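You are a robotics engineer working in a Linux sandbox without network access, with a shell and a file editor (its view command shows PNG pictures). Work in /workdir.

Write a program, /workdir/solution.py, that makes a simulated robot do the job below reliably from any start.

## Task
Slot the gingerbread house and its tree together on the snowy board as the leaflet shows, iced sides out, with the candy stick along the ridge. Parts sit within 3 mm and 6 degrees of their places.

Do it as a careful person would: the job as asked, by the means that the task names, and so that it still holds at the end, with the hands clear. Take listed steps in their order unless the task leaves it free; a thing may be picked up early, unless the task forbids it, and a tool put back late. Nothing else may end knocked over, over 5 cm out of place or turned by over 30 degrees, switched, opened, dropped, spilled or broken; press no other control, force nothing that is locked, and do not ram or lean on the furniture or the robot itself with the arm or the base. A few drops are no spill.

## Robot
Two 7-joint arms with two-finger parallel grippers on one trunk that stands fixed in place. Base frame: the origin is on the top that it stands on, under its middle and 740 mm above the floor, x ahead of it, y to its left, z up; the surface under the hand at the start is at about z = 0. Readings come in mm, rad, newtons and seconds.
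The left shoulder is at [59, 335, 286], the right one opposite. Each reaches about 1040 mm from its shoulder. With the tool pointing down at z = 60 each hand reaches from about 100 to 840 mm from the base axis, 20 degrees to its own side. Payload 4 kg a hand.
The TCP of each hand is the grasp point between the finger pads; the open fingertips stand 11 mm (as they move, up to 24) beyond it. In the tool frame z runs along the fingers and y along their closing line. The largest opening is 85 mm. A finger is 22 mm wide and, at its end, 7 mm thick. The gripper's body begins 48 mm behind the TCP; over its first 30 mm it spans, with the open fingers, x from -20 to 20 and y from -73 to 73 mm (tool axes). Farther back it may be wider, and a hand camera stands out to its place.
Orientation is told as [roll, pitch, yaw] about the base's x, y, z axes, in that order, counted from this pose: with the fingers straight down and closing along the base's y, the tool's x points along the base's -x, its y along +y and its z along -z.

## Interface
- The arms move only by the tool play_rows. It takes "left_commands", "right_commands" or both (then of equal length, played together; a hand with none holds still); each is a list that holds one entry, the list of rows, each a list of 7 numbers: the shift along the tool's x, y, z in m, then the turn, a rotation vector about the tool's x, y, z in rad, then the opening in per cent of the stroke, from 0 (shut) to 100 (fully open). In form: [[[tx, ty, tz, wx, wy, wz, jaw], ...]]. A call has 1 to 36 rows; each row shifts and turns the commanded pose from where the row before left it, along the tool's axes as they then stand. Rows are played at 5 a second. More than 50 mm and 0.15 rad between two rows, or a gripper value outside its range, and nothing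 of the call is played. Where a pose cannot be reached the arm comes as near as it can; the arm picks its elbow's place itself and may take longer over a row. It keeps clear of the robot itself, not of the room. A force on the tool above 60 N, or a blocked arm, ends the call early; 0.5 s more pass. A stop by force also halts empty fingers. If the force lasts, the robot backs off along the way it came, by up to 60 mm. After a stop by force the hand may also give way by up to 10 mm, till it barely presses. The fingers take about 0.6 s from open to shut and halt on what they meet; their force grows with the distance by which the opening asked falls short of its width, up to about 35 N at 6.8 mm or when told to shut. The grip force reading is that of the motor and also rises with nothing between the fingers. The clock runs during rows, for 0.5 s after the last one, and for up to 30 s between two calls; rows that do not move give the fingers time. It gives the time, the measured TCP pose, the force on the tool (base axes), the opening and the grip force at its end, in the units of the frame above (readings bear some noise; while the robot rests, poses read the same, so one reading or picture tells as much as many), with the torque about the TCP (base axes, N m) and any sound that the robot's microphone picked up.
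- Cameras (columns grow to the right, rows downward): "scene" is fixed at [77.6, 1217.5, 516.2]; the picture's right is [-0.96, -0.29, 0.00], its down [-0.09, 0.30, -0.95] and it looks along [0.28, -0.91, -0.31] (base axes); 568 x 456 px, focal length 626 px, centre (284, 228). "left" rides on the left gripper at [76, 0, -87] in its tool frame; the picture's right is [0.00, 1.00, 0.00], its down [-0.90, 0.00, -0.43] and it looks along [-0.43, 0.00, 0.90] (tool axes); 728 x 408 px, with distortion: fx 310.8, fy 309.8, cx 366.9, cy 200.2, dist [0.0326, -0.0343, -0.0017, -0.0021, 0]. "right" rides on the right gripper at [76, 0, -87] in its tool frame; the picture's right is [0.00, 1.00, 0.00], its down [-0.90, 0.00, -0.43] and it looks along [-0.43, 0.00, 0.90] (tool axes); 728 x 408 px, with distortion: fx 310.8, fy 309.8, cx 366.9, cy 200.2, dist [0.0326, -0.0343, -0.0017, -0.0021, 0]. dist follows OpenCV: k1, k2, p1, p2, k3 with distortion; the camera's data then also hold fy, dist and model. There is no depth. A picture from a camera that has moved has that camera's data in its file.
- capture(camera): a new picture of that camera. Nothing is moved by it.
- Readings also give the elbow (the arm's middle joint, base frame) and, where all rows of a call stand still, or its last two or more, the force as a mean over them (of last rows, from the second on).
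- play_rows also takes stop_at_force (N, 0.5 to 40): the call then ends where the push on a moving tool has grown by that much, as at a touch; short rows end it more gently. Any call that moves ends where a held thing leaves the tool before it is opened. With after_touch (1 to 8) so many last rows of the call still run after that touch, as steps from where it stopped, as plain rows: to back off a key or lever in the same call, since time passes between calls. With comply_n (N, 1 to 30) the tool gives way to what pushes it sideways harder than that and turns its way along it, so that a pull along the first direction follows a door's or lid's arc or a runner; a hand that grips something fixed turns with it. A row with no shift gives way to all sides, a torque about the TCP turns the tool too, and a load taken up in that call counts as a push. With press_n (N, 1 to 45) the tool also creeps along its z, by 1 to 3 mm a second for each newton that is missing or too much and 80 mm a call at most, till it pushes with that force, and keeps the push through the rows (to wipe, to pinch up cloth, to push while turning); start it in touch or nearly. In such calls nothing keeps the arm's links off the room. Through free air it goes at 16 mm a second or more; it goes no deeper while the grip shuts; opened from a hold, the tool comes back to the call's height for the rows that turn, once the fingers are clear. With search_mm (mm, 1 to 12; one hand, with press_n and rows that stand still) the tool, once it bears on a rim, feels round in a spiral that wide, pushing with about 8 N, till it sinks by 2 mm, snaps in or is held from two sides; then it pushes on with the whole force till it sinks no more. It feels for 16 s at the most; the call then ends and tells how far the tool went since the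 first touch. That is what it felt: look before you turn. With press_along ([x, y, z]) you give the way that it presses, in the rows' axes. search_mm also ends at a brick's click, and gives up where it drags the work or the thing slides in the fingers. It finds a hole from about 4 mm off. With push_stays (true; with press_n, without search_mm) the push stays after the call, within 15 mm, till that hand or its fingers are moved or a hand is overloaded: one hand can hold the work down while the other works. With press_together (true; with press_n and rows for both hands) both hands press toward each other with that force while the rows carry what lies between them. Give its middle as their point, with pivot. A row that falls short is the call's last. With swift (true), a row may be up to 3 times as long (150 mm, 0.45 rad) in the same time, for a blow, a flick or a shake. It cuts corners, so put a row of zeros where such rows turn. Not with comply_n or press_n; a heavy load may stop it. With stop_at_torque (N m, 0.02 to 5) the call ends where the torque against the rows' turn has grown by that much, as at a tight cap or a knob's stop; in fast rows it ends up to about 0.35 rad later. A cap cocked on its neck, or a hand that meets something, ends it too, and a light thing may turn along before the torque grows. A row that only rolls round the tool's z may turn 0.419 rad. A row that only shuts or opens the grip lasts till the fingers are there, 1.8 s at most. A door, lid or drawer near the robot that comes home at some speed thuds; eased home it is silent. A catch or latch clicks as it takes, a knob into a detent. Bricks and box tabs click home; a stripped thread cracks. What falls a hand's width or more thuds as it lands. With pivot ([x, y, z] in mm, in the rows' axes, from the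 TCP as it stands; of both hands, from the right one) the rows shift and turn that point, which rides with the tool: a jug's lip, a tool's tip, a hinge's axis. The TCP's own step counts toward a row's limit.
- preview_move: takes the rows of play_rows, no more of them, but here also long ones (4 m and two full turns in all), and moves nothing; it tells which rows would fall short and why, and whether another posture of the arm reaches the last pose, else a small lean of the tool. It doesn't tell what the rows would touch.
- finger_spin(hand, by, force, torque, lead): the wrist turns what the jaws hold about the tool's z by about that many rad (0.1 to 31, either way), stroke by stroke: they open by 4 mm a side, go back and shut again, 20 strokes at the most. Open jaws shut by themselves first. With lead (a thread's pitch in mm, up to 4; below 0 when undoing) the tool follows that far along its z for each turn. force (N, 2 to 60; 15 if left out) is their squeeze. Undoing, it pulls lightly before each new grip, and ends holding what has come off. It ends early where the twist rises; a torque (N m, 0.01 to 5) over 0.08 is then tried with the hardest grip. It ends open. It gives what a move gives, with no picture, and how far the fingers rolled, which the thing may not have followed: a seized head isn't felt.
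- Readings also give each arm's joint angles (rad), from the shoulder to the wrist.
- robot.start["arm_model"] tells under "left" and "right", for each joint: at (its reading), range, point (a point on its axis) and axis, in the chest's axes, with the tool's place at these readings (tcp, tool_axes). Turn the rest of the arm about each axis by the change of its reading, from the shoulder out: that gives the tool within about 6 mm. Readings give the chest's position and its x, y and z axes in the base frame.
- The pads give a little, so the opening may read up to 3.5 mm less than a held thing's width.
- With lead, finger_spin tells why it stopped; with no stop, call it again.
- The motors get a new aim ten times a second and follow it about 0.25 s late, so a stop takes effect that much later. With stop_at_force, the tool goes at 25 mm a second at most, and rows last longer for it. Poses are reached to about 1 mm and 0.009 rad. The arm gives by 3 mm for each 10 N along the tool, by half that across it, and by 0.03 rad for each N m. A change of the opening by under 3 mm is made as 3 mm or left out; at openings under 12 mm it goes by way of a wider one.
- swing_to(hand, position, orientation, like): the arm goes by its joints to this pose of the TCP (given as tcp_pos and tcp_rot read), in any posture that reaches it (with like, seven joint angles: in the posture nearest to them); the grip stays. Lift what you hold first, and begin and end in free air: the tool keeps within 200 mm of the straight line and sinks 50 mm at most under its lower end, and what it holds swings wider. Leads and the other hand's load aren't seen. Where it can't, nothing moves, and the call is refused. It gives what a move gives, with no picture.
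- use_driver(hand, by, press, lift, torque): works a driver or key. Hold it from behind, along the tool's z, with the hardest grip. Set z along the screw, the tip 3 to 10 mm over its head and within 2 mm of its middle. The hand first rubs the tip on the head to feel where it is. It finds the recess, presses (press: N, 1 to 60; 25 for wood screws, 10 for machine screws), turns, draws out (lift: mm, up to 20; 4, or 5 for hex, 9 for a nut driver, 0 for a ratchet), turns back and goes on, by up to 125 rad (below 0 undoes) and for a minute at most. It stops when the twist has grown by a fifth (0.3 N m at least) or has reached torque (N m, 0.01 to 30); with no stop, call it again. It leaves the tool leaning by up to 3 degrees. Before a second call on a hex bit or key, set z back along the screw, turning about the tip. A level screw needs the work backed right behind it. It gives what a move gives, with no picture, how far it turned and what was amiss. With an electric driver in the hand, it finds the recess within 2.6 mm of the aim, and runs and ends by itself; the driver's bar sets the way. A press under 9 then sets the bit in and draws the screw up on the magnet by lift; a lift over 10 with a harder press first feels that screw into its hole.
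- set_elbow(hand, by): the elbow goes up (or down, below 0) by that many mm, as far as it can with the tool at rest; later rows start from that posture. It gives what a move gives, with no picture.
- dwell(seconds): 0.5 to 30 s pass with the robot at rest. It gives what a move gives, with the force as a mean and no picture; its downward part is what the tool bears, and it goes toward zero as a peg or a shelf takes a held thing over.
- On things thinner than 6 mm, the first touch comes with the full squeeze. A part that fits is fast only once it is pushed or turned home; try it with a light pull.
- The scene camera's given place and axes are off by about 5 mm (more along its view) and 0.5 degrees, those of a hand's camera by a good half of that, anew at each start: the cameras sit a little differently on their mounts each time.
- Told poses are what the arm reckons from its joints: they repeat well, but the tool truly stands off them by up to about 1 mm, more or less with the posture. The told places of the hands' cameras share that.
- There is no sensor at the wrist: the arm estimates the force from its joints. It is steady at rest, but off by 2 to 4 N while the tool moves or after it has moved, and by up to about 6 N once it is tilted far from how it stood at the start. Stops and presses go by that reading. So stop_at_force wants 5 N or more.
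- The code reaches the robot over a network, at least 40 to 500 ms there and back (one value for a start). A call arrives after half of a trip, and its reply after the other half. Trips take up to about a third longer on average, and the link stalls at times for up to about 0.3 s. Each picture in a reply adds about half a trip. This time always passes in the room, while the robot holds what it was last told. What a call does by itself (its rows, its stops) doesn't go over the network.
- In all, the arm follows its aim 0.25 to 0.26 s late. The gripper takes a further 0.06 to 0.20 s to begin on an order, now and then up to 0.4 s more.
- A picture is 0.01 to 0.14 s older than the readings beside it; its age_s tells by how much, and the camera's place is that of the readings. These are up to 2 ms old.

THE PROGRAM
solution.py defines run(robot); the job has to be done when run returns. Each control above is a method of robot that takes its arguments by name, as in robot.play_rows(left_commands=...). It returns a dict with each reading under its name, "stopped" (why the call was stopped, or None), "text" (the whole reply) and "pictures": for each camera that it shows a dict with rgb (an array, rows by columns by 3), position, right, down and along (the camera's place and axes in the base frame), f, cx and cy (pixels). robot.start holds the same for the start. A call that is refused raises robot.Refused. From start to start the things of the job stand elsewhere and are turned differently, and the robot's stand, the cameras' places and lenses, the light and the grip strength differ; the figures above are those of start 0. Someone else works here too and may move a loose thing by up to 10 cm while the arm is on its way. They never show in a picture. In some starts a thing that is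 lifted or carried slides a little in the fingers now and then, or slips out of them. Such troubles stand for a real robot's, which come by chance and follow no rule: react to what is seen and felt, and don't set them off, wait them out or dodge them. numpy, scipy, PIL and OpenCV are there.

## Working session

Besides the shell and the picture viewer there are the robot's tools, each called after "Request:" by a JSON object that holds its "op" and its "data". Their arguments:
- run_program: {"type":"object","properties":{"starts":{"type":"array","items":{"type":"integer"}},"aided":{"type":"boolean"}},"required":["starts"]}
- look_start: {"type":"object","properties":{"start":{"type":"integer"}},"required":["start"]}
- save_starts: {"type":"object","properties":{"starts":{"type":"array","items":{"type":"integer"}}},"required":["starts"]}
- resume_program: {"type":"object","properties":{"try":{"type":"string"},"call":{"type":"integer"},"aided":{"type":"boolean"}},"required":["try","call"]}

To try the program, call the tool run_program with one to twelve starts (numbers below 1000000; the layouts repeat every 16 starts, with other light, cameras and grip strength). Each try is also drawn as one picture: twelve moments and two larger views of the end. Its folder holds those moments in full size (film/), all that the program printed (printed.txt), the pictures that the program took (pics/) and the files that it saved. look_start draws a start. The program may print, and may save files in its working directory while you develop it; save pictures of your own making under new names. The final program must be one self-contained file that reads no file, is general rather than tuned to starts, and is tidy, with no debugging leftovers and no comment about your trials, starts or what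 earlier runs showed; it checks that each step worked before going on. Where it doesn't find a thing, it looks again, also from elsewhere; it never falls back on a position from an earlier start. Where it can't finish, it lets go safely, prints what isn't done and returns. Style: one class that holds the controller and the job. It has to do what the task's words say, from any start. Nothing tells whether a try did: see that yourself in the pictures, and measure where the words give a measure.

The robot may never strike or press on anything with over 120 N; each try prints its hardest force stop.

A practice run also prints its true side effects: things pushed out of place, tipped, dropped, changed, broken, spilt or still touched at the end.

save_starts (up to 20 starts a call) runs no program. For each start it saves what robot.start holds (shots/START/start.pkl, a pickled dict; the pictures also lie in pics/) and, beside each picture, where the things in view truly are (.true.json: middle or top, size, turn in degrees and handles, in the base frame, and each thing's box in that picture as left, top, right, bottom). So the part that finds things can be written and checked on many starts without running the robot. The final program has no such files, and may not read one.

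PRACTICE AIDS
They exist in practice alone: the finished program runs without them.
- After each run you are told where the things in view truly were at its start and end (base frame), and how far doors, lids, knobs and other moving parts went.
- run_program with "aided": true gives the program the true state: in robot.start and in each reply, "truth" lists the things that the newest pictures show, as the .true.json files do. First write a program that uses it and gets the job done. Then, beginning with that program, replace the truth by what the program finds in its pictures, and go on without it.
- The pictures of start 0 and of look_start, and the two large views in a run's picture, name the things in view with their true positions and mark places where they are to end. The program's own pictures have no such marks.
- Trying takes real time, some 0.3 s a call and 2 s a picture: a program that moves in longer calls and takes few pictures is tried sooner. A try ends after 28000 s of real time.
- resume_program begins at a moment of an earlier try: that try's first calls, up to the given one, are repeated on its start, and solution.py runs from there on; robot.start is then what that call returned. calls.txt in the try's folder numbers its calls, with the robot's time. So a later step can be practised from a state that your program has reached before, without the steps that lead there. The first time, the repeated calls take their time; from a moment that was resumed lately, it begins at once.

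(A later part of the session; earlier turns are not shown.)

View /tmp/m.png

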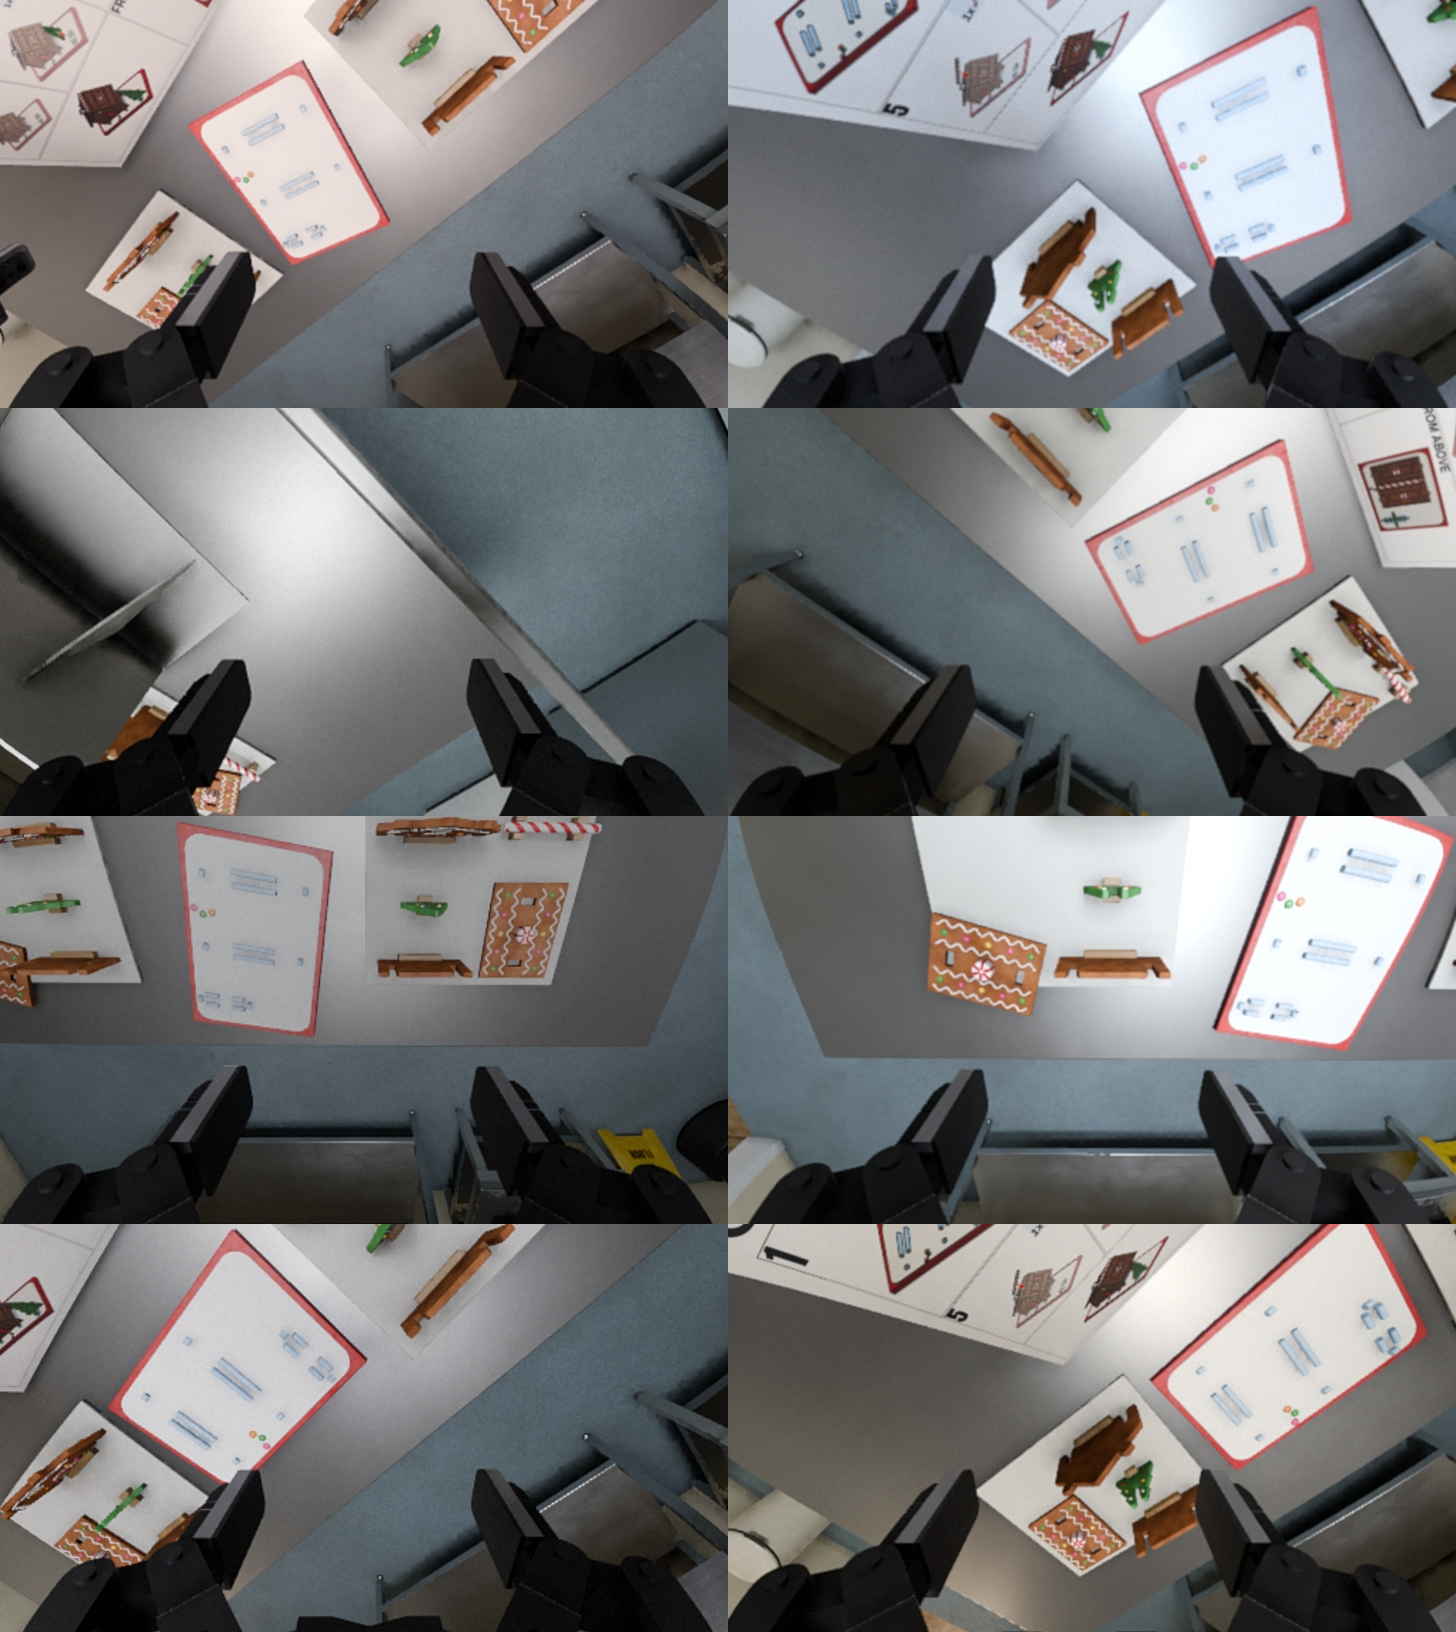

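View /workdir/runs/002_start5/pics/000_scene.png

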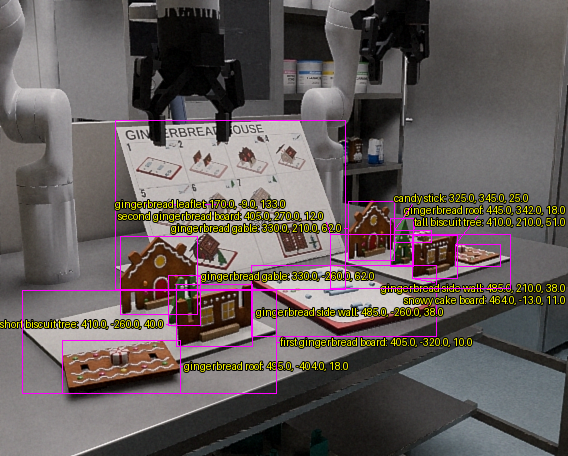

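View /workdir/runs/002_start5/pics/000_left.png

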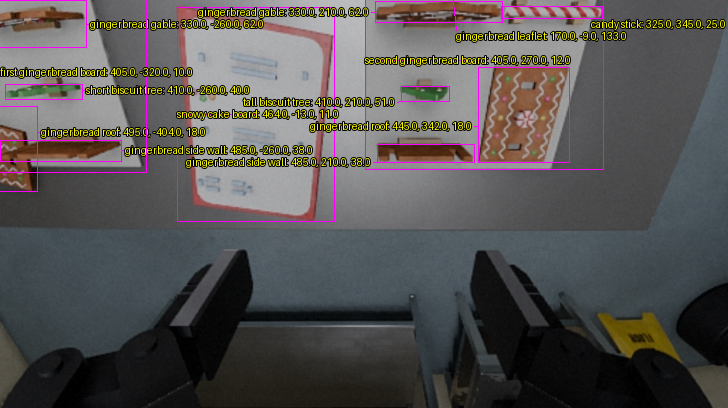

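```bash
mkdir -p /workdir/dev && cd /workdir && cat > dev/base.py <<'E'
import numpy as np, cv2, pickle
from scipy.spatial.transform import Rotation as Rot
R0=np.diag([-1.,1.,-1.])
def rpy2R(r): return Rot.from_euler('xyz',r).as_matrix()@R0
def R2rpy(R): return Rot.from_matrix(R@R0.T).as_euler('xyz')
S,C=0.4296,0.9030
CAM_P=np.array([76.,0,-87]); CAM_R=np.array([[0,1,0],[-C,0,-S],[-S,0,C]]).T
def unit(v): v=np.array(v,float); return v/np.linalg.norm(v)
def tool_for_cam(pos,target,down):
    a=unit(np.array(target,float)-pos); d=np.array(down,float); d=unit(d-a*(d@a)); r=np.cross(d,a)
    Rc=np.array([r,d,a]).T; R=Rc@CAM_R.T
    return np.array(pos,float)-R@CAM_P,R
class X:
    def __init__(s,robot):
        s.r=robot; s.last=robot.start; s.n=0; s.log=[]
    def pose(s,h): return np.array(s.last[h+'_tcp_pos']),rpy2R(s.last[h+'_tcp_rot'])
    def swing(s,h,p,R,like=None):
        try:
            kw={} if like is None else {'like':list(like)}
            s.last=s.r.swing_to(hand=h,position=[float(x) for x in p],orientation=[float(x) for x in R2rpy(R)],**kw)
            print('swing',h,np.round(p),s.last[h+'_tcp_pos'],s.last[h+'_joint angles'],s.last['stopped'],s.last['t']); return True
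        except s.r.Refused as e:
            print('refused',h,np.round(p),e); return False
    def move(s,h,p,R,jaw=100,step=45,**kw):
        while True:
            p0,Ra=s.pose(h)
            rv=Rot.from_matrix(Ra.T@R).as_rotvec()
            n=int(max(1,np.ceil(np.linalg.norm(p-p0)/step),np.ceil(np.linalg.norm(rv)/0.14)))
            rows=[];Rc=Ra
            for i in range(min(n,36)):
                rows.append([float(x) for x in list(Rc.T@(p-p0)/n/1000)+list(rv/n)+[jaw]]); Rc=Rc@Rot.from_rotvec(rv/n).as_matrix()
            s.last=s.r.play_rows(**{h+'_commands':[rows]},**kw)
            print('move',h,np.round(p,1),s.last[h+'_tcp_pos'],s.last[h+'_tcp_rot'],s.last[h+'_joint angles'],s.last['stopped'],s.last['t'],list(s.last.get('pictures',{})),s.last[h+'_ft_force'],s.last[h+'_opening'])
            if n<=36 or s.last['stopped']: return s.last
    def cap(s,c):
        r=s.r.capture(camera=c); s.log.append((c,r)); return r
E
cat dev/base.py > solution.py; cat >> solution.py <<'E'
def run(robot):
    x=X(robot)
    def view(h,pos,tg,down):
        p,R=tool_for_cam(np.array(pos,float),tg,down)
        if x.swing(h,p,R):
            r=x.cap(h); print(r['text'][-300:])
    x.move('right',np.array([400,-450,400.]),R0)
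    print(x.last['text'])
    print(x.last.keys())
    for y in (-110,0,110):
        view('left',[370,y,310],[200,y,200],[0,0,1])
        view('left',[400,y,220],[230,y,110],[0,0,1])
    pickle.dump(x.log,open('log.pkl','wb'))
E
```

```text
(no output)
```

Request:
{"op": "run_program", "data": {"starts": [5], "aided": true}}

```text
start 5: the program ran to its end; ended at 21 s after 13 calls; force stops 0; side effects: none; picture: runs/003_start5/film.png
truly, at the start (base frame, mm): snowy cake board middle [464.0, -13.0, 11.0], turned -9.0 degrees; gingerbread side wall middle [485.0, -260.0, 38.0], turned 90.0 degrees; gingerbread gable middle [330.0, -260.0, 62.0], turned 90.0 degrees; gingerbread roof middle [495.0, -404.0, 18.0], turned 164.0 degrees; short biscuit tree middle [410.0, -260.0, 40.0], turned 90.0 degrees; gingerbread side wall middle [485.0, 210.0, 38.0], turned 90.0 degrees; gingerbread gable middle [330.0, 210.0, 62.0], turned 90.0 degrees; gingerbread roof middle [445.0, 342.0, 18.0], turned 90.0 degrees; tall biscuit tree middle [410.0, 210.0, 51.0], turned 90.0 degrees; candy stick middle [325.0, 345.0, 25.0], turned 179.0 degrees; first gingerbread board middle [405.0, -320.0, 10.0], turned 90.0 degrees; second gingerbread board middle [405.0, 270.0, 12.0], turned 90.0 degrees; gingerbread leaflet middle [170.0, -9.0, 133.0], turned 90.0 degrees
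truly, at the end (base frame, mm): snowy cake board middle [464.0, -13.0, 11.0], turned -9.0 degrees; gingerbread side wall middle [485.0, -260.0, 38.0], turned 90.0 degrees; gingerbread gable middle [330.0, -260.0, 62.0], turned 90.0 degrees; gingerbread roof middle [495.0, -404.0, 18.0], turned 164.0 degrees; short biscuit tree middle [410.0, -260.0, 40.0], turned 90.0 degrees; gingerbread side wall middle [485.0, 210.0, 38.0], turned 90.0 degrees; gingerbread gable middle [330.0, 210.0, 62.0], turned 90.0 degrees; gingerbread roof middle [445.0, 342.0, 18.0], turned 90.0 degrees; tall biscuit tree middle [410.0, 210.0, 51.0], turned 90.0 degrees; candy stick middle [325.0, 345.0, 25.0], turned 179.0 degrees; gingerbread leaflet middle [170.0, -9.0, 133.0], turned 90.0 degrees; second gingerbread board middle [405.0, 270.0, 12.0], turned 90.0 degrees; first gingerbread board middle [405.0, -320.0, 10.0], turned 90.0 degrees
move right [ 400. -450.  400.] [399.3, -450.7, 400.5] [0.005, -0.005, 0.0] [-1.285, 0.628, -1.778, 1.419, 0.632, 1.81, 2.777] None 1.6 [] [-0.9, 0.7, -1.0] 85.2
t: 1.6
left_tcp_pos: [439.8, 134.4, 348.7]
left_tcp_rot: [0.0, 0.0, 0.002]
left_ft_force: [0.6, -0.3, 0.5]
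left_ft_torque: [0.01, 0.12, -0.03]
left_opening: 85.2
left_grip_force: 0.0
left_joint angles: [0.115, 0.318, -0.51, 1.384, 0.154, 1.478, 2.522]
left_elbow: [188.0, 321.0, 686.0]
right_tcp_pos: [399.3, -450.7, 400.5]
right_tcp_rot: [0.005, -0.005, 0.0]
right_ft_force: [-0.9, 0.7, -1.0]
right_ft_torque: [-0.09, -0.18, -0.08]
right_opening: 85.2
right_grip_force: 0.1
right_joint angles: [-1.285, 0.628, -1.778, 1.419, 0.632, 1.81, 2.777]
right_elbow: [115.9, -565.9, 630.1]
right joints allow a turn about the tool's z of: [6.283, -0.524]
chest position: [0.1, 0.2, 285.9]
chest axes: [[1.0, 0.0, 0.0], [0.0, 1.0, 0.0], [0.0, 0.0, 1.0]]
dict_keys(['stopped', 'text', 't', 'left_tcp_pos', 'left_tcp_rot', 'left_ft_force', 'left_ft_torque', 'left_opening', 'left_grip_force', 'left_joint angles', 'left_elbow', 'right_tcp_pos', 'right_tcp_rot', 'right_ft_force', 'right_ft_torque', 'right_opening', 'right_grip_force', 'right_joint angles', 'right_elbow', "right joints allow a turn about the tool's z of", 'chest position', 'chest axes', 'truth', 'pictures'])
swing left [ 260. -110.  276.] [259.5, -109.6, 275.5] [0.792, 0.689, -0.175, 1.127, -0.335, 1.667, -0.916] None 12.4
taken
swing left [ 290. -110.  186.] [289.5, -110.2, 185.7] [0.759, 0.815, -0.161, 1.185, -0.311, 1.517, -0.812] None 13.9
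taken
swing left [260.   0. 276.] [259.9, 0.4, 275.8] [0.49, 0.525, -0.387, 1.456, -0.227, 1.564, -0.822] None 15.8
taken
swing left [290.   0. 186.] [289.7, -0.1, 185.3] [0.534, 0.663, -0.267, 1.511, -0.223, 1.396, -0.695] None 17.3
taken
swing left [260. 110. 276.] [260.1, 110.8, 276.2] [0.347, 0.361, -0.26, 1.688, -0.22, 1.562, -0.56] None 19.2
taken
swing left [290. 110. 186.] [289.4, 109.8, 185.6] [0.442, 0.527, -0.094, 1.745, -0.232, 1.367, -0.429] None 20.9
taken
```

```bash
cd /workdir; ls -R runs/003_start5 | head -60; cat runs/003_start5/calls.txt; python3 -c "
from PIL import Image
import glob
fs=sorted(glob.glob('runs/003_start5/pics/*left.png'))
print(fs)
ims=[Image.open(f).rotate(180) for f in fs[-6:]]
w,h=ims[0].size
M=Image.new('RGB',(w*3,h*2))
for i in range(6):
    M.paste(ims[i],((i//2)*w,(i%2)*h))
M.save(f'/tmp/m.png')
"
```

```text
runs/003_start5:
calls.txt
film
film.png
log.pkl
pics
printed.txt
solution.py

runs/003_start5/film:
00_0s.png
01_0s.png
02_12s.png
03_12s.png
04_12s.png
05_12s.png
06_18s.png
07_18s.png
08_18s.png
09_18s.png
10_21s.png
11_21s.png

runs/003_start5/pics:
000_left.json
000_left.png
000_right.json
000_right.png
000_scene.json
000_scene.png
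004_left.json
004_left.png
006_left.json
006_left.png
008_left.json
008_left.png
010_left.json
010_left.png
013_left.json
013_left.png
015_left.json
015_left.png
1 1.6 s play_rows
2 12.4 s swing_to
3 12.6 s capture
4 13.9 s swing_to
5 14.1 s capture
6 15.8 s swing_to
7 15.9 s capture
8 17.3 s swing_to
9 17.5 s capture
10 19.2 s swing_to
11 19.4 s capture
12 20.9 s swing_to
13 21.0 s capture
['runs/003_start5/pics/000_left.png', 'runs/003_start5/pics/004_left.png', 'runs/003_start5/pics/006_left.png', 'runs/003_start5/pics/008_left.png', 'runs/003_start5/pics/010_left.png', 'runs/003_start5/pics/013_left.png', 'runs/003_start5/pics/015_left.png']
```

View /tmp/m.png

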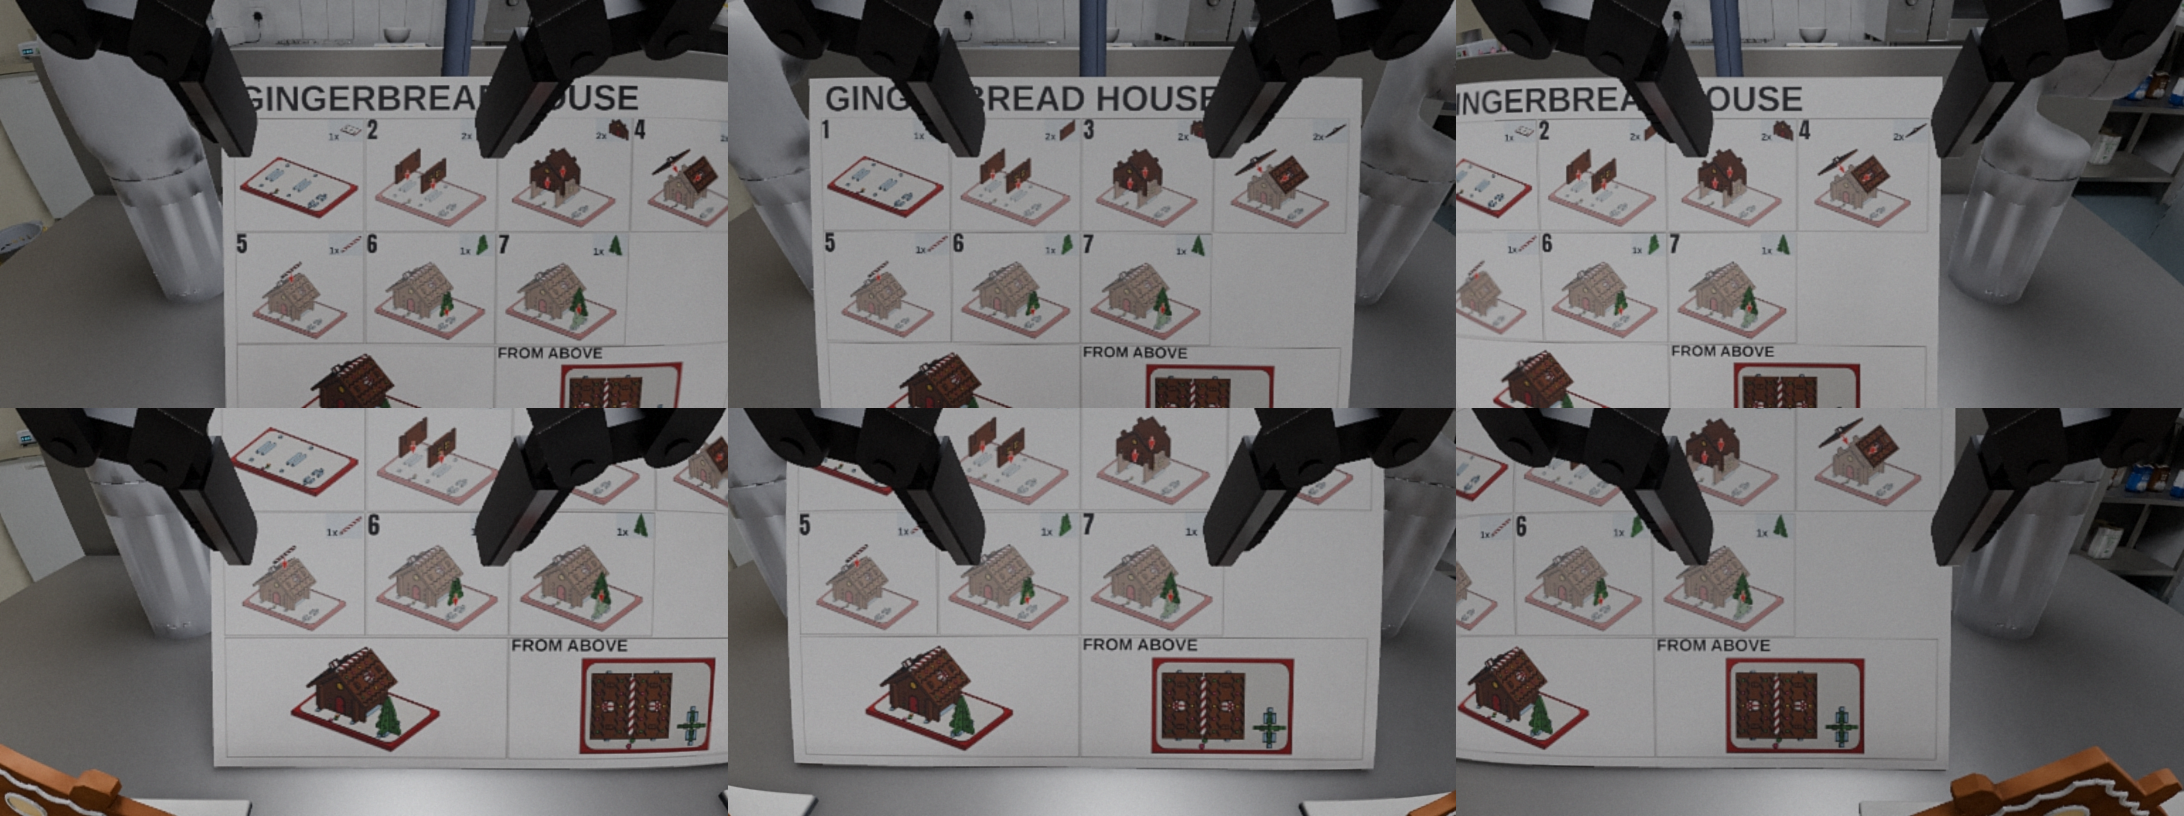

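```bash
cd /workdir; python3 -c "
from PIL import Image
a=Image.open('runs/003_start5/pics/010_left.png').rotate(180)
b=Image.open('runs/003_start5/pics/008_left.png').rotate(180)
M=Image.new('RGB',(1700,1100))
M.paste(b.crop((90,115,640,235)).resize((1650,360),Image.LANCZOS),(0,0))
M.paste(a.crop((70,105,620,350)).resize((1650,735),Image.LANCZOS),(0,362))
M.save('/tmp/m.png')
"
```

```text
(no output)
```

View /tmp/m.png

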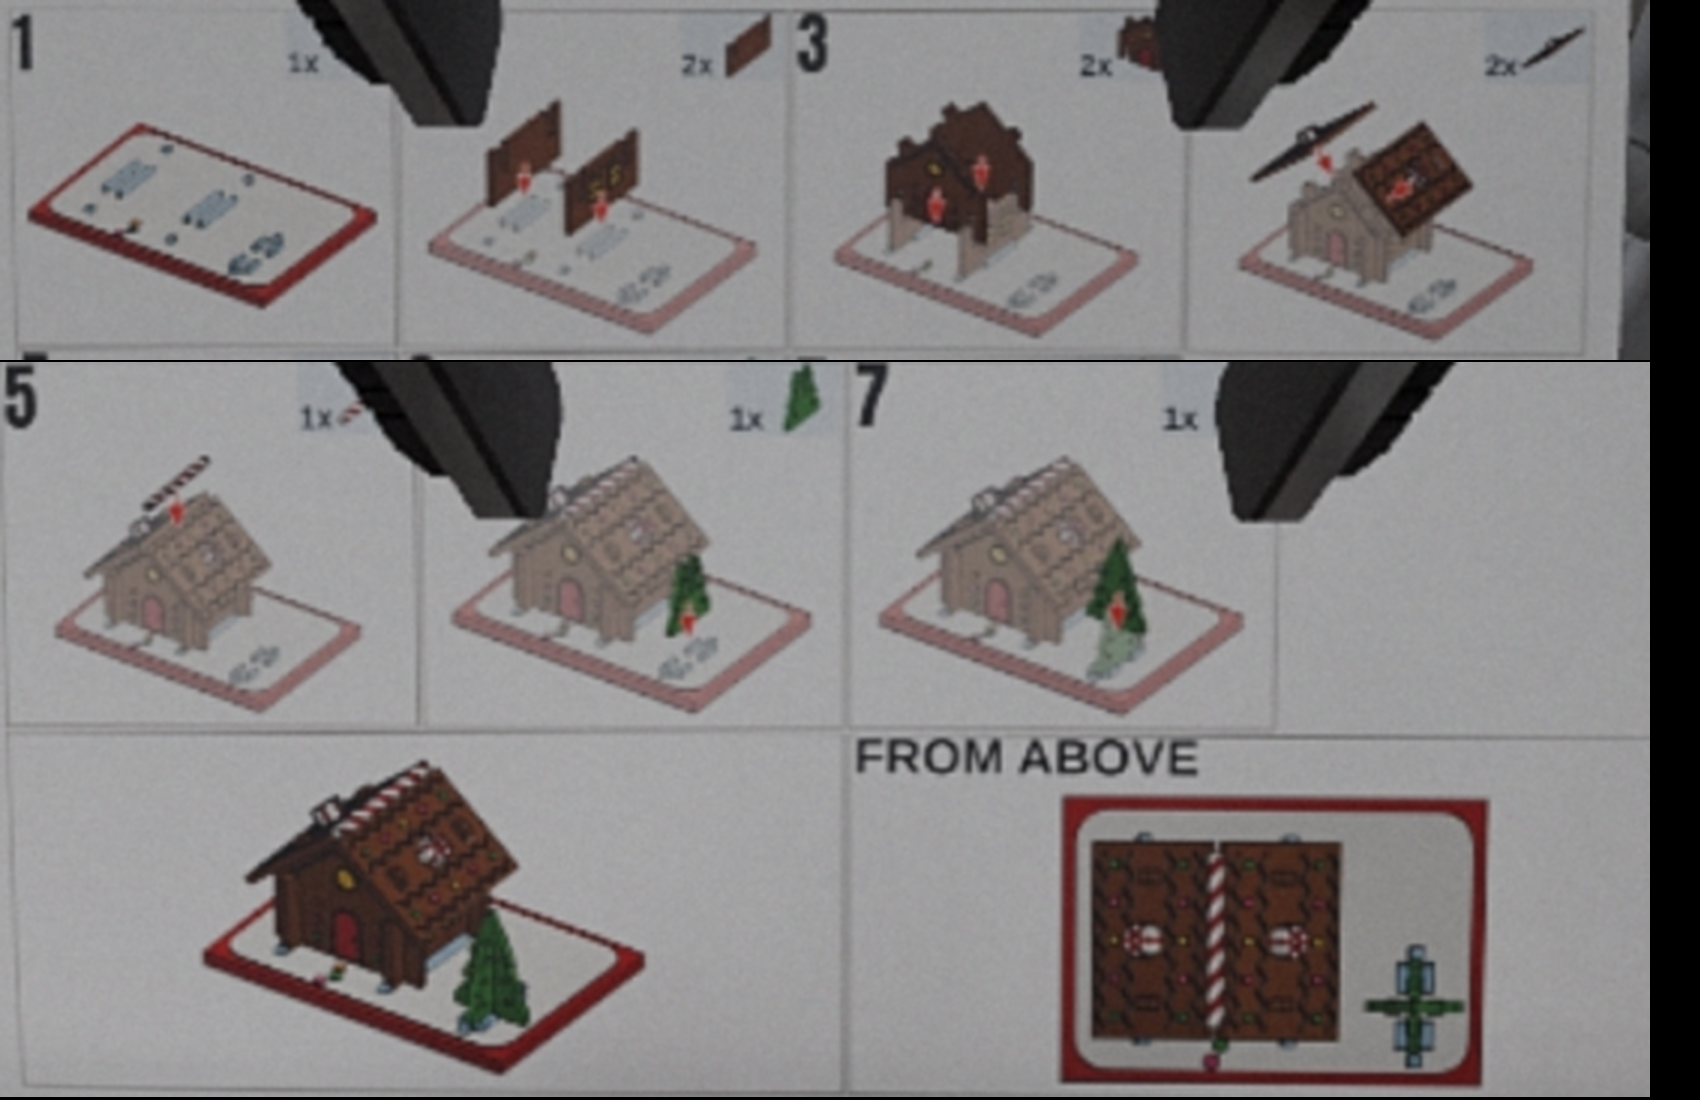

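```bash
cd /workdir; cat dev/base.py > solution.py; cat >> solution.py <<'E'
def Rz(d): return Rot.from_euler('z',d,degrees=True).as_matrix()
def run(robot):
    x=X(robot)
    A=lambda *a: np.array(a,float)
    def view(h,pos,tg,down,tag=''):
        p,R=tool_for_cam(np.array(pos,float),tg,down)
        if x.swing(h,p,R):
            robot.dwell(seconds=0.5)
            r=x.cap(h); print('PIC',len(x.log)-1,tag)
    x.move('right',A(400,-450,300),R0)
    # board
    view('left',[464,-13,220],[464,-13,0],[1,0,0],'board')
    view('left',[420,-10,175],[420,-10,0],[1,0,0],'board')
    view('left',[530,-30,175],[530,-30,0],[1,0,0],'board')
    view('left',[400,-10,130],[530,-30,15],[0,0,-1],'board')
    view('left',[445,342,260],[445,342,0],[1,0,0],'roof')
    view('left',[325,345,260],[325,345,0],[1,0,0],'candy')
    for (px,py,pz,nm) in [(485,210,62,'wall'),(410,210,85,'tall'),(330,210,108,'gable')]:
        x.swing('left',A(px,py,260),Rz(90)@R0)
        x.move('left',A(px,py,pz+40),Rz(90)@R0,jaw=35)
        x.cap('left'); print('PIC',len(x.log)-1,nm,'pre')
        x.move('left',A(px,py,pz),Rz(90)@R0,jaw=35,step=15)
        x.last=robot.play_rows(left_commands=[[[0,0,0,0,0,0,0]]]); print(x.last['text'])
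        x.cap('left'); print('PIC',len(x.log)-1,nm,'held')
        x.move('left',A(px,py,270),Rz(90)@R0,jaw=0,step=25)
        r=x.cap('left'); print('PIC',len(x.log)-1,nm,'held')
        x.move('left',A(450,60,270),Rz(0)@R0,jaw=0)
        zc=270-(pz-8)/2
        view('right',[450,-100,zc],[450,60,zc],[0,0,1],nm+' side1')
        print([t for t in x.log[-1][1]['truth'] if t['centre'][2]>150])
        x.move('right',x.pose('right')[0]+A(0,-80,0),x.pose('right')[1])
        x.move('left',A(450,60,270),Rz(90)@R0,jaw=0)
        x.move('left',A(450,60,270),Rz(180)@R0,jaw=0)
        view('right',[450,-100,zc],[450,60,zc],[0,0,1],nm+' side2')
        print([t for t in x.log[-1][1]['truth'] if t['centre'][2]>150])
        x.move('right',x.pose('right')[0]+A(0,-80,0),x.pose('right')[1])
        x.move('left',A(px,py,270),Rz(90)@R0,jaw=0)
        x.move('left',A(px,py,pz+25),Rz(90)@R0,jaw=0)
        x.move('left',A(px,py,pz),Rz(90)@R0,jaw=0,step=5,stop_at_force=8)
        x.last=robot.play_rows(left_commands=[[[0,0,0,0,0,0,35]]])
        x.move('left',A(px,py,260),Rz(90)@R0,jaw=35)
    pickle.dump(x.log,open('log.pkl','wb'))
E
```

```text
(no output)
```

Request:
{"op": "run_program", "data": {"starts": [5], "aided": true}}

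```text
start 5: the program ran to its end; ended at 144 s after 91 calls; force stops 1, the hardest at 72 N; side effects: none; picture: runs/004_start5/film.png
truly, at the start (base frame, mm): snowy cake board middle [464.0, -13.0, 11.0], turned -9.0 degrees; gingerbread side wall middle [485.0, -260.0, 38.0], turned 90.0 degrees; gingerbread gable middle [330.0, -260.0, 62.0], turned 90.0 degrees; gingerbread roof middle [495.0, -404.0, 18.0], turned 164.0 degrees; short biscuit tree middle [410.0, -260.0, 40.0], turned 90.0 degrees; gingerbread side wall middle [485.0, 210.0, 38.0], turned 90.0 degrees; gingerbread gable middle [330.0, 210.0, 62.0], turned 90.0 degrees; gingerbread roof middle [445.0, 342.0, 18.0], turned 90.0 degrees; tall biscuit tree middle [410.0, 210.0, 51.0], turned 90.0 degrees; candy stick middle [325.0, 345.0, 25.0], turned 179.0 degrees; first gingerbread board middle [405.0, -320.0, 10.0], turned 90.0 degrees; second gingerbread board middle [405.0, 270.0, 12.0], turned 90.0 degrees; gingerbread leaflet middle [170.0, -9.0, 133.0], turned 90.0 degrees
truly, at the end (base frame, mm): snowy cake board middle [436.0, 63.0, 11.0], turned 3.0 degrees; gingerbread side wall middle [485.0, -260.0, 38.0], turned 90.0 degrees; gingerbread gable middle [330.0, -260.0, 62.0], turned 90.0 degrees; gingerbread roof middle [495.0, -404.0, 18.0], turned 164.0 degrees; short biscuit tree middle [410.0, -260.0, 40.0], turned 90.0 degrees; gingerbread side wall middle [478.0, 230.0, 38.0], turned 92.0 degrees; gingerbread gable middle [320.0, 223.0, 62.0], turned 92.0 degrees; gingerbread roof middle [439.0, 360.0, 18.0], turned 92.0 degrees; tall biscuit tree middle [403.0, 225.0, 51.0], turned 92.0 degrees; candy stick middle [319.0, 357.0, 25.0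], turned 177.0 degrees; second gingerbread board middle [401.0, 288.0, 12.0], turned 92.0 degrees; gingerbread leaflet middle [170.0, -9.0, 133.0], turned 90.0 degrees; first gingerbread board middle [405.0, -320.0, 10.0], turned 90.0 degrees
a turn about the tool's z of: [3.491, -5.76]
chest position: [0.1, 0.2, 285.9]
chest axes: [[1.0, 0.0, 0.0], [0.0, 1.0, 0.0], [0.0, 0.0, 1.0]]
stops so far: 1, the hardest at 72 N
PIC 17 gable held
move left [330. 210. 270.] [329.7, 208.8, 270.4] [-0.006, -0.002, 1.573] [0.353, 0.017, -0.068, 1.967, 0.005, 1.152, 1.147] None 117.1 [] [0.7, -0.3, 0.6] 6.0
PIC 18 gable held
move left [450.  60. 270.] [450.2, 59.5, 269.6] [-0.002, -0.002, 0.0] [0.38, 0.45, -0.346, 1.429, 0.154, 1.286, 2.405] None 120.4 [] [0.2, 0.6, 1.1] 6.0
swing right [450.  11. 251.] [449.5, 11.2, 251.6] [0.206, 0.546, 0.073, 2.005, -1.449, 1.161, -0.651] None 121.7
PIC 19 gable side1
[{'name': 'gingerbread gable', 'centre': [462.0, 60.0, 225.0], 'size': [126.0, 7.0, 109.0], 'yaw': 0.0, 'tilt': 0, 'foot_top_z': [170.0, 280.0]}]
move right [449.5 -68.8 251.6] [450.1, -68.9, 251.4] [-0.003, -1.129, 1.571] [0.045, 0.541, 0.133, 2.025, -1.311, 1.295, -0.599] None 124.2 [] [1.0, 2.4, 2.1] 85.2
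move left [450.  60. 270.] [449.4, 60.2, 269.4] [0.004, -0.002, 1.566] [0.583, 0.426, -0.031, 1.436, 0.012, 1.283, 0.962] None 127.3 [] [0.5, 0.8, 0.1] 6.0
move left [450.  60. 270.] [449.9, 59.7, 270.5] [-0.002, 0.002, 3.141] [0.817, 0.429, 0.321, 1.443, -0.134, 1.292, -0.485] None 130.4 [] [2.2, -1.3, 0.9] 6.0
swing right [450.  11. 251.] [449.5, 11.9, 251.2] [0.197, 0.548, 0.058, 2.005, -1.449, 1.152, -0.649] None 131.6
PIC 20 gable side2
[{'name': 'gingerbread gable', 'centre': [437.0, 60.0, 225.0], 'size': [126.0, 7.0, 109.0], 'yaw': 180.0, 'tilt': 0, 'foot_top_z': [171.0, 280.0]}]
move right [449.5 -68.1 251.2] [450.1, -69.4, 251.4] [-0.002, -1.129, 1.571] [0.035, 0.541, 0.12, 2.023, -1.304, 1.29, -0.602] None 134.2 [] [0.3, 1.4, 2.1] 85.2
move left [330. 210. 270.] [329.5, 209.9, 270.4] [0.002, -0.003, 1.576] [0.543, 0.016, 0.127, 1.97, 0.002, 1.159, 1.15] None 137.3 [] [2.6, 0.8, 0.2] 6.0
move left [330. 210. 133.] [330.7, 209.8, 133.1] [-0.003, 0.0, 1.567] [0.559, 0.25, 0.171, 2.246, -0.068, 0.646, 1.236] None 138.8 [] [0.1, 0.4, 0.6] 6.0
move left [330. 210. 108.] [330.6, 210.3, 118.4] [-0.004, 0.004, 1.569] [0.541, 0.288, 0.159, 2.267, -0.086, 0.586, 1.255] stopped in row 6 (left hand): the force on the tool changed by as much as was asked; the commanded pose now lies on the row's line, as far along as the tool got 140.6 [] [0.8, 0.6, 1.2] 6.0
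move left [330. 210. 260.] [329.9, 209.6, 260.3] [0.0, 0.0, 1.578] [0.565, 0.026, 0.155, 1.995, -0.003, 1.121, 1.155] None 143.5 [] [0.2, 0.4, 1.6] 29.9
```

```bash
cd /workdir; grep -v "^left_\|^right_\|^chest" runs/004_start5/printed.txt | cut -c1-330 | head -70
```

```text
move right [ 400. -450.  300.] [400.1, -449.5, 300.2] [0.0, 0.0, 0.0] [-1.3, 0.709, -1.703, 1.7, 0.7, 1.559, 2.686] None 2.4 [] [-1.6, 1.4, -0.1] 85.2
swing left [495. -13. 109.] [495.1, -13.4, 108.1] [0.386, 1.108, -0.473, 0.834, 0.147, 1.611, 2.435] None 5.2
PIC 0 board
swing left [451. -10.  64.] [451.3, -9.8, 63.9] [0.354, 1.077, -0.515, 1.098, 0.175, 1.391, 2.381] None 8.2
PIC 1 board
swing left [561. -30.  64.] [561.2, -29.9, 63.4] [0.497, 1.422, -0.232, 0.18, -0.007, 1.925, 2.56] None 12.7
PIC 2 board
swing left [462. -20.  33.] [534.5, 19.6, 45.8] [0.641, 1.292, -0.152, 0.569, 0.318, 1.773, 2.628] stopped (left hand): the force on the tool passed its limit at 72 N (the readings are from after the stop); the commanded pose is now the measured one 16.9
PIC 3 board
swing left [476. 342. 149.] [476.2, 342.4, 149.3] [-0.517, 0.993, -1.04, 1.37, 0.623, 1.637, 2.597] None 22.1
PIC 4 roof
swing left [356. 345. 149.] [356.1, 345.1, 149.0] [-0.709, 0.829, -1.122, 1.82, 0.562, 1.417, 2.494] None 25.5
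PIC 5 candy
swing left [485. 210. 260.] [484.8, 210.8, 260.3] [0.236, 0.36, -0.047, 1.571, 0.016, 1.215, 1.285] None 31.3
move left [485. 210. 102.] [485.7, 209.5, 101.3] [0.0, -0.003, 1.571] [0.237, 0.574, -0.054, 1.813, 0.047, 0.757, 1.253] None 32.8 [] [0.2, 2.0, 0.7] 29.9
PIC 6 wall pre
move left [485. 210.  62.] [485.1, 210.2, 61.8] [0.0, -0.003, 1.571] [0.251, 0.646, -0.031, 1.85, 0.035, 0.648, 1.265] None 34.3 [] [1.0, -0.6, 2.3] 29.9
t: 35.5
left joints allow a turn about the tool's z of: [2.793, -5.411]
stops so far: 1, the hardest at 72 N
PIC 7 wall held
move left [485. 210. 270.] [484.2, 211.1, 270.5] [-0.005, 0.002, 1.564] [0.22, 0.346, -0.072, 1.557, 0.026, 1.236, 1.283] None 38.3 [] [2.5, 0.3, 0.4] 5.6
PIC 8 wall held
move left [450.  60. 270.] [450.5, 59.5, 269.8] [-0.005, -0.002, -0.002] [0.325, 0.463, -0.433, 1.428, 0.194, 1.29, 2.374] None 41.6 [] [-0.6, 1.0, 0.2] 5.6
swing right [450.  11. 274.] [449.9, 11.0, 274.2] [0.257, 0.501, 0.141, 1.984, -1.429, 1.203, -0.717] None 53.0
PIC 9 wall side1
[{'name': 'gingerbread side wall', 'centre': [470.0, 60.0, 246.0], 'size': [116.0, 7.0, 60.0], 'yaw': 0.0, 'tilt': 0, 'foot_top_z': [216.0, 276.0]}]
move right [449.9 -69.  274.2] [450.0, -69.3, 274.4] [-0.007, -1.129, 1.578] [0.094, 0.494, 0.199, 2.004, -1.297, 1.342, -0.66] None 55.5 [] [2.1, 2.0, -0.2] 85.2
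move left [450.  60. 270.] [450.3, 60.1, 269.5] [0.002, 0.0, 1.573] [0.557, 0.429, -0.066, 1.433, 0.028, 1.283, 0.944] None 58.5 [] [0.6, 1.4, -1.2] 5.6
move left [450.  60. 270.] [450.5, 60.0, 270.0] [-0.002, 0.0, -3.14] [0.766, 0.426, 0.248, 1.442, -0.103, 1.288, -0.513] None 61.6 [] [1.5, 0.7, -0.2] 5.6
swing right [450.  11. 274.] [450.1, 11.3, 274.5] [0.244, 0.501, 0.124, 1.981, -1.424, 1.196, -0.721] None 62.9
PIC 10 wall side2
[{'name': 'gingerbread side wall', 'centre': [431.0, 60.0, 246.0], 'size': [116.0, 7.0, 60.0], 'yaw': 180.0, 'tilt': 0, 'foot_top_z': [216.0, 277.0]}]
move right [450.1 -68.7 274.5] [449.3, -69.2, 274.3] [-0.007, -1.131, 1.576] [0.082, 0.494, 0.183, 2.004, -1.293, 1.335, -0.66] None 65.4 [] [1.5, 1.7, 2.4] 85.2
move left [485. 210. 270.] [485.1, 210.7, 269.4] [0.0, 0.007, 1.571] [0.265, 0.349, -0.002, 1.553, -0.007, 1.237, 1.307] None 68.5 [] [1.7, -0.1, 0.9] 5.6
move left [485. 210.  87.] [485.1, 210.3, 86.9] [-0.002, -0.005, 1.571] [0.284, 0.595, 0.012, 1.834, -0.002, 0.712, 1.297] None 70.1 [] [1.9, 2.0, 0.8] 5.6
move left [485. 210.  62.] [485.1, 210.4, 72.1] [-0.002, -0.007, 1.572] [0.283, 0.623, 0.01, 1.845, 0.002, 0.674, 1.293] stopped in row 5 (left hand): the force on the tool changed by as much as was asked; the commanded pose now lies on the row's line, as far along as the tool got 71.8 [] [-0.9, 0.0, -0.9] 5.6
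move left [485. 210. 260.] [485.5, 210.9, 261.1] [0.002, 0.002, 1.573] [0.255, 0.358, -0.021, 1.567, 0.005, 1.216, 1.295] None 74.9 [] [1.4, -1.1, 1.3] 29.9
swing left [410. 210. 260.] [410.1, 209.3, 260.7] [0.286, 0.201, -0.049, 1.791, 0.009, 1.15, 1.232] None 76.3
move left [410. 210. 125.] [409.8, 211.3, 123.7] [0.003, 0.0, 1.573] [0.281, 0.408, -0.056, 2.026, 0.031, 0.71, 1.215] None 77.9 [] [0.9, 1.0, 2.6] 29.9
PIC 11 tall pre
move left [410. 210.  85.] [410.0, 210.2, 85.6] [-0.002, -0.007, 1.572] [0.297, 0.489, -0.045, 2.07, 0.051, 0.585, 1.19] None 79.4 [] [0.0, 2.0, -0.6] 29.9
t: 80.7
left joints allow a turn about the tool's z of: [2.967, -5.411]
stops so far: 1, the hardest at 72 N
PIC 12 tall held
move left [410. 210. 270.] [409.4, 210.1, 270.4] [0.001, 0.003, 1.573] [0.253, 0.19, -0.086, 1.772, 0.014, 1.18, 1.225] None 83.2 [] [1.6, -0.7, 0.6] 6.8
PIC 13 tall held
move left [450.  60. 270.] [449.6, 58.7, 269.8] [-0.002, 0.0, -0.007] [0.323, 0.464, -0.442, 1.424, 0.199, 1.295, 2.37] None 86.5 [] [-0.1, 0.2, 0.4] 6.8
swing right [450.  11. 263.] [450.1, 11.4, 262.5] [0.23, 0.524, 0.105, 1.997, -1.442, 1.18, -0.684] None 87.9
PIC 14 tall side1
[{'name': 'tall biscuit tree', 'centre': [466.0, 60.0, 235.0], 'size': [60.0, 7.0, 86.0], 'yaw': 1.0, 'tilt': 0, 'foot_top_z': [192.0, 278.0]}]
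move right [450.1 -68.6 262.5] [449.5, -68.7, 263.1] [-0.005, -1.129, 1.571] [0.07, 0.515, 0.164, 2.018, -1.304, 1.316, -0.63] None 90.4 [] [0.7, 2.0, -0.5] 85.2
move left [450.  60. 270.] [449.9, 59.6, 269.9] [0.004, 0.0, 1.564] [0.553, 0.429, -0.075, 1.431, 0.03, 1.285, 0.948] None 93.4 [] [1.1, -0.2, -0.5] 6.5
move left [450.  60. 270.] [449.9, 59.7, 269.5] [0.003, 0.004, 3.142] [0.761, 0.421, 0.239, 1.45, -0.103, 1.278, -0.513] None 96.5 [] [1.7, 1.0, 0.6] 6.5
swing right [450.  11. 263.] [449.2, 11.6, 262.9] [0.22, 0.522, 0.091, 1.997, -1.438, 1.171, -0.686] None 97.8
PIC 15 tall side2
[{'name': 'tall biscuit tree', 'centre': [434.0, 60.0, 235.0], 'size': [60.0, 7.0, 86.0], 'yaw': -179.0, 'tilt': 1, 'foot_top_z': [191.0, 278.0]}]
move right [449.2 -68.4 262.9] [450.0, -69.0, 263.7] [-0.005, -1.129, 1.571] [0.058, 0.513, 0.15, 2.016, -1.3, 1.309, -0.634] None 100.3 [] [0.2, 2.1, -0.6] 85.2
move left [410. 210. 270.] [408.8, 210.0, 271.2] [0.0, -0.004, 1.574] [0.333, 0.187, 0.003, 1.772, 0.003, 1.185, 1.236] None 103.3 [] [-0.7, -1.1, 0.6] 6.5
move left [410. 210. 110.] [409.4, 209.9, 109.4] [0.002, -0.002, 1.574] [0.356, 0.435, 0.037, 2.047, -0.023, 0.661, 1.26] None 104.9 [] [0.7, 0.7, 1.0] 6.5
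move left [410. 210.  85.] [410.1, 209.6, 96.3] [0.002, -0.002, 1.576] [0.353, 0.464, 0.031, 2.059, -0.023, 0.621, 1.26] stopped in row 5 (left hand): the force on the tool changed by as much as was asked; the commanded pose now lies on the row's line, as far along as the tool got 106.6 [] [0.6, 0.5, 0.6] 6.5
move left [410. 210. 260.] [409.0, 210.9, 260.7] [0.0, 0.007, 1.576] [0.332, 0.194, 0.014, 1.798, -0.009, 1.148, 1.251] None 109.3 [] [1.5, 0.8, -0.2] 29.9
swing left [330. 210. 260.] [330.3, 209.8, 260.1] [0.379, 0.031, -0.033, 1.99, -0.002, 1.121, 1.161] None 110.6
move left [330. 210. 148.] [329.4, 210.5, 148.1] [-0.003, -0.004, 1.571] [0.382, 0.216, -0.042, 2.218, 0.019, 0.705, 1.133] None 111.9 [] [0.0, 0.3, 2.2] 29.9
PIC 16 gable pre
move left [330. 210. 108.] [330.4, 210.2, 107.5] [0.003, 0.003, 1.571] [0.37, 0.321, -0.047, 2.271, 0.019, 0.552, 1.14] None 113.4 [] [0.2, -1.5, 1.1] 29.9
t: 114.7
left joints allow a turn about the tool's z of: [3.491, -5.76]
stops so far: 1, the hardest at 72 N
```

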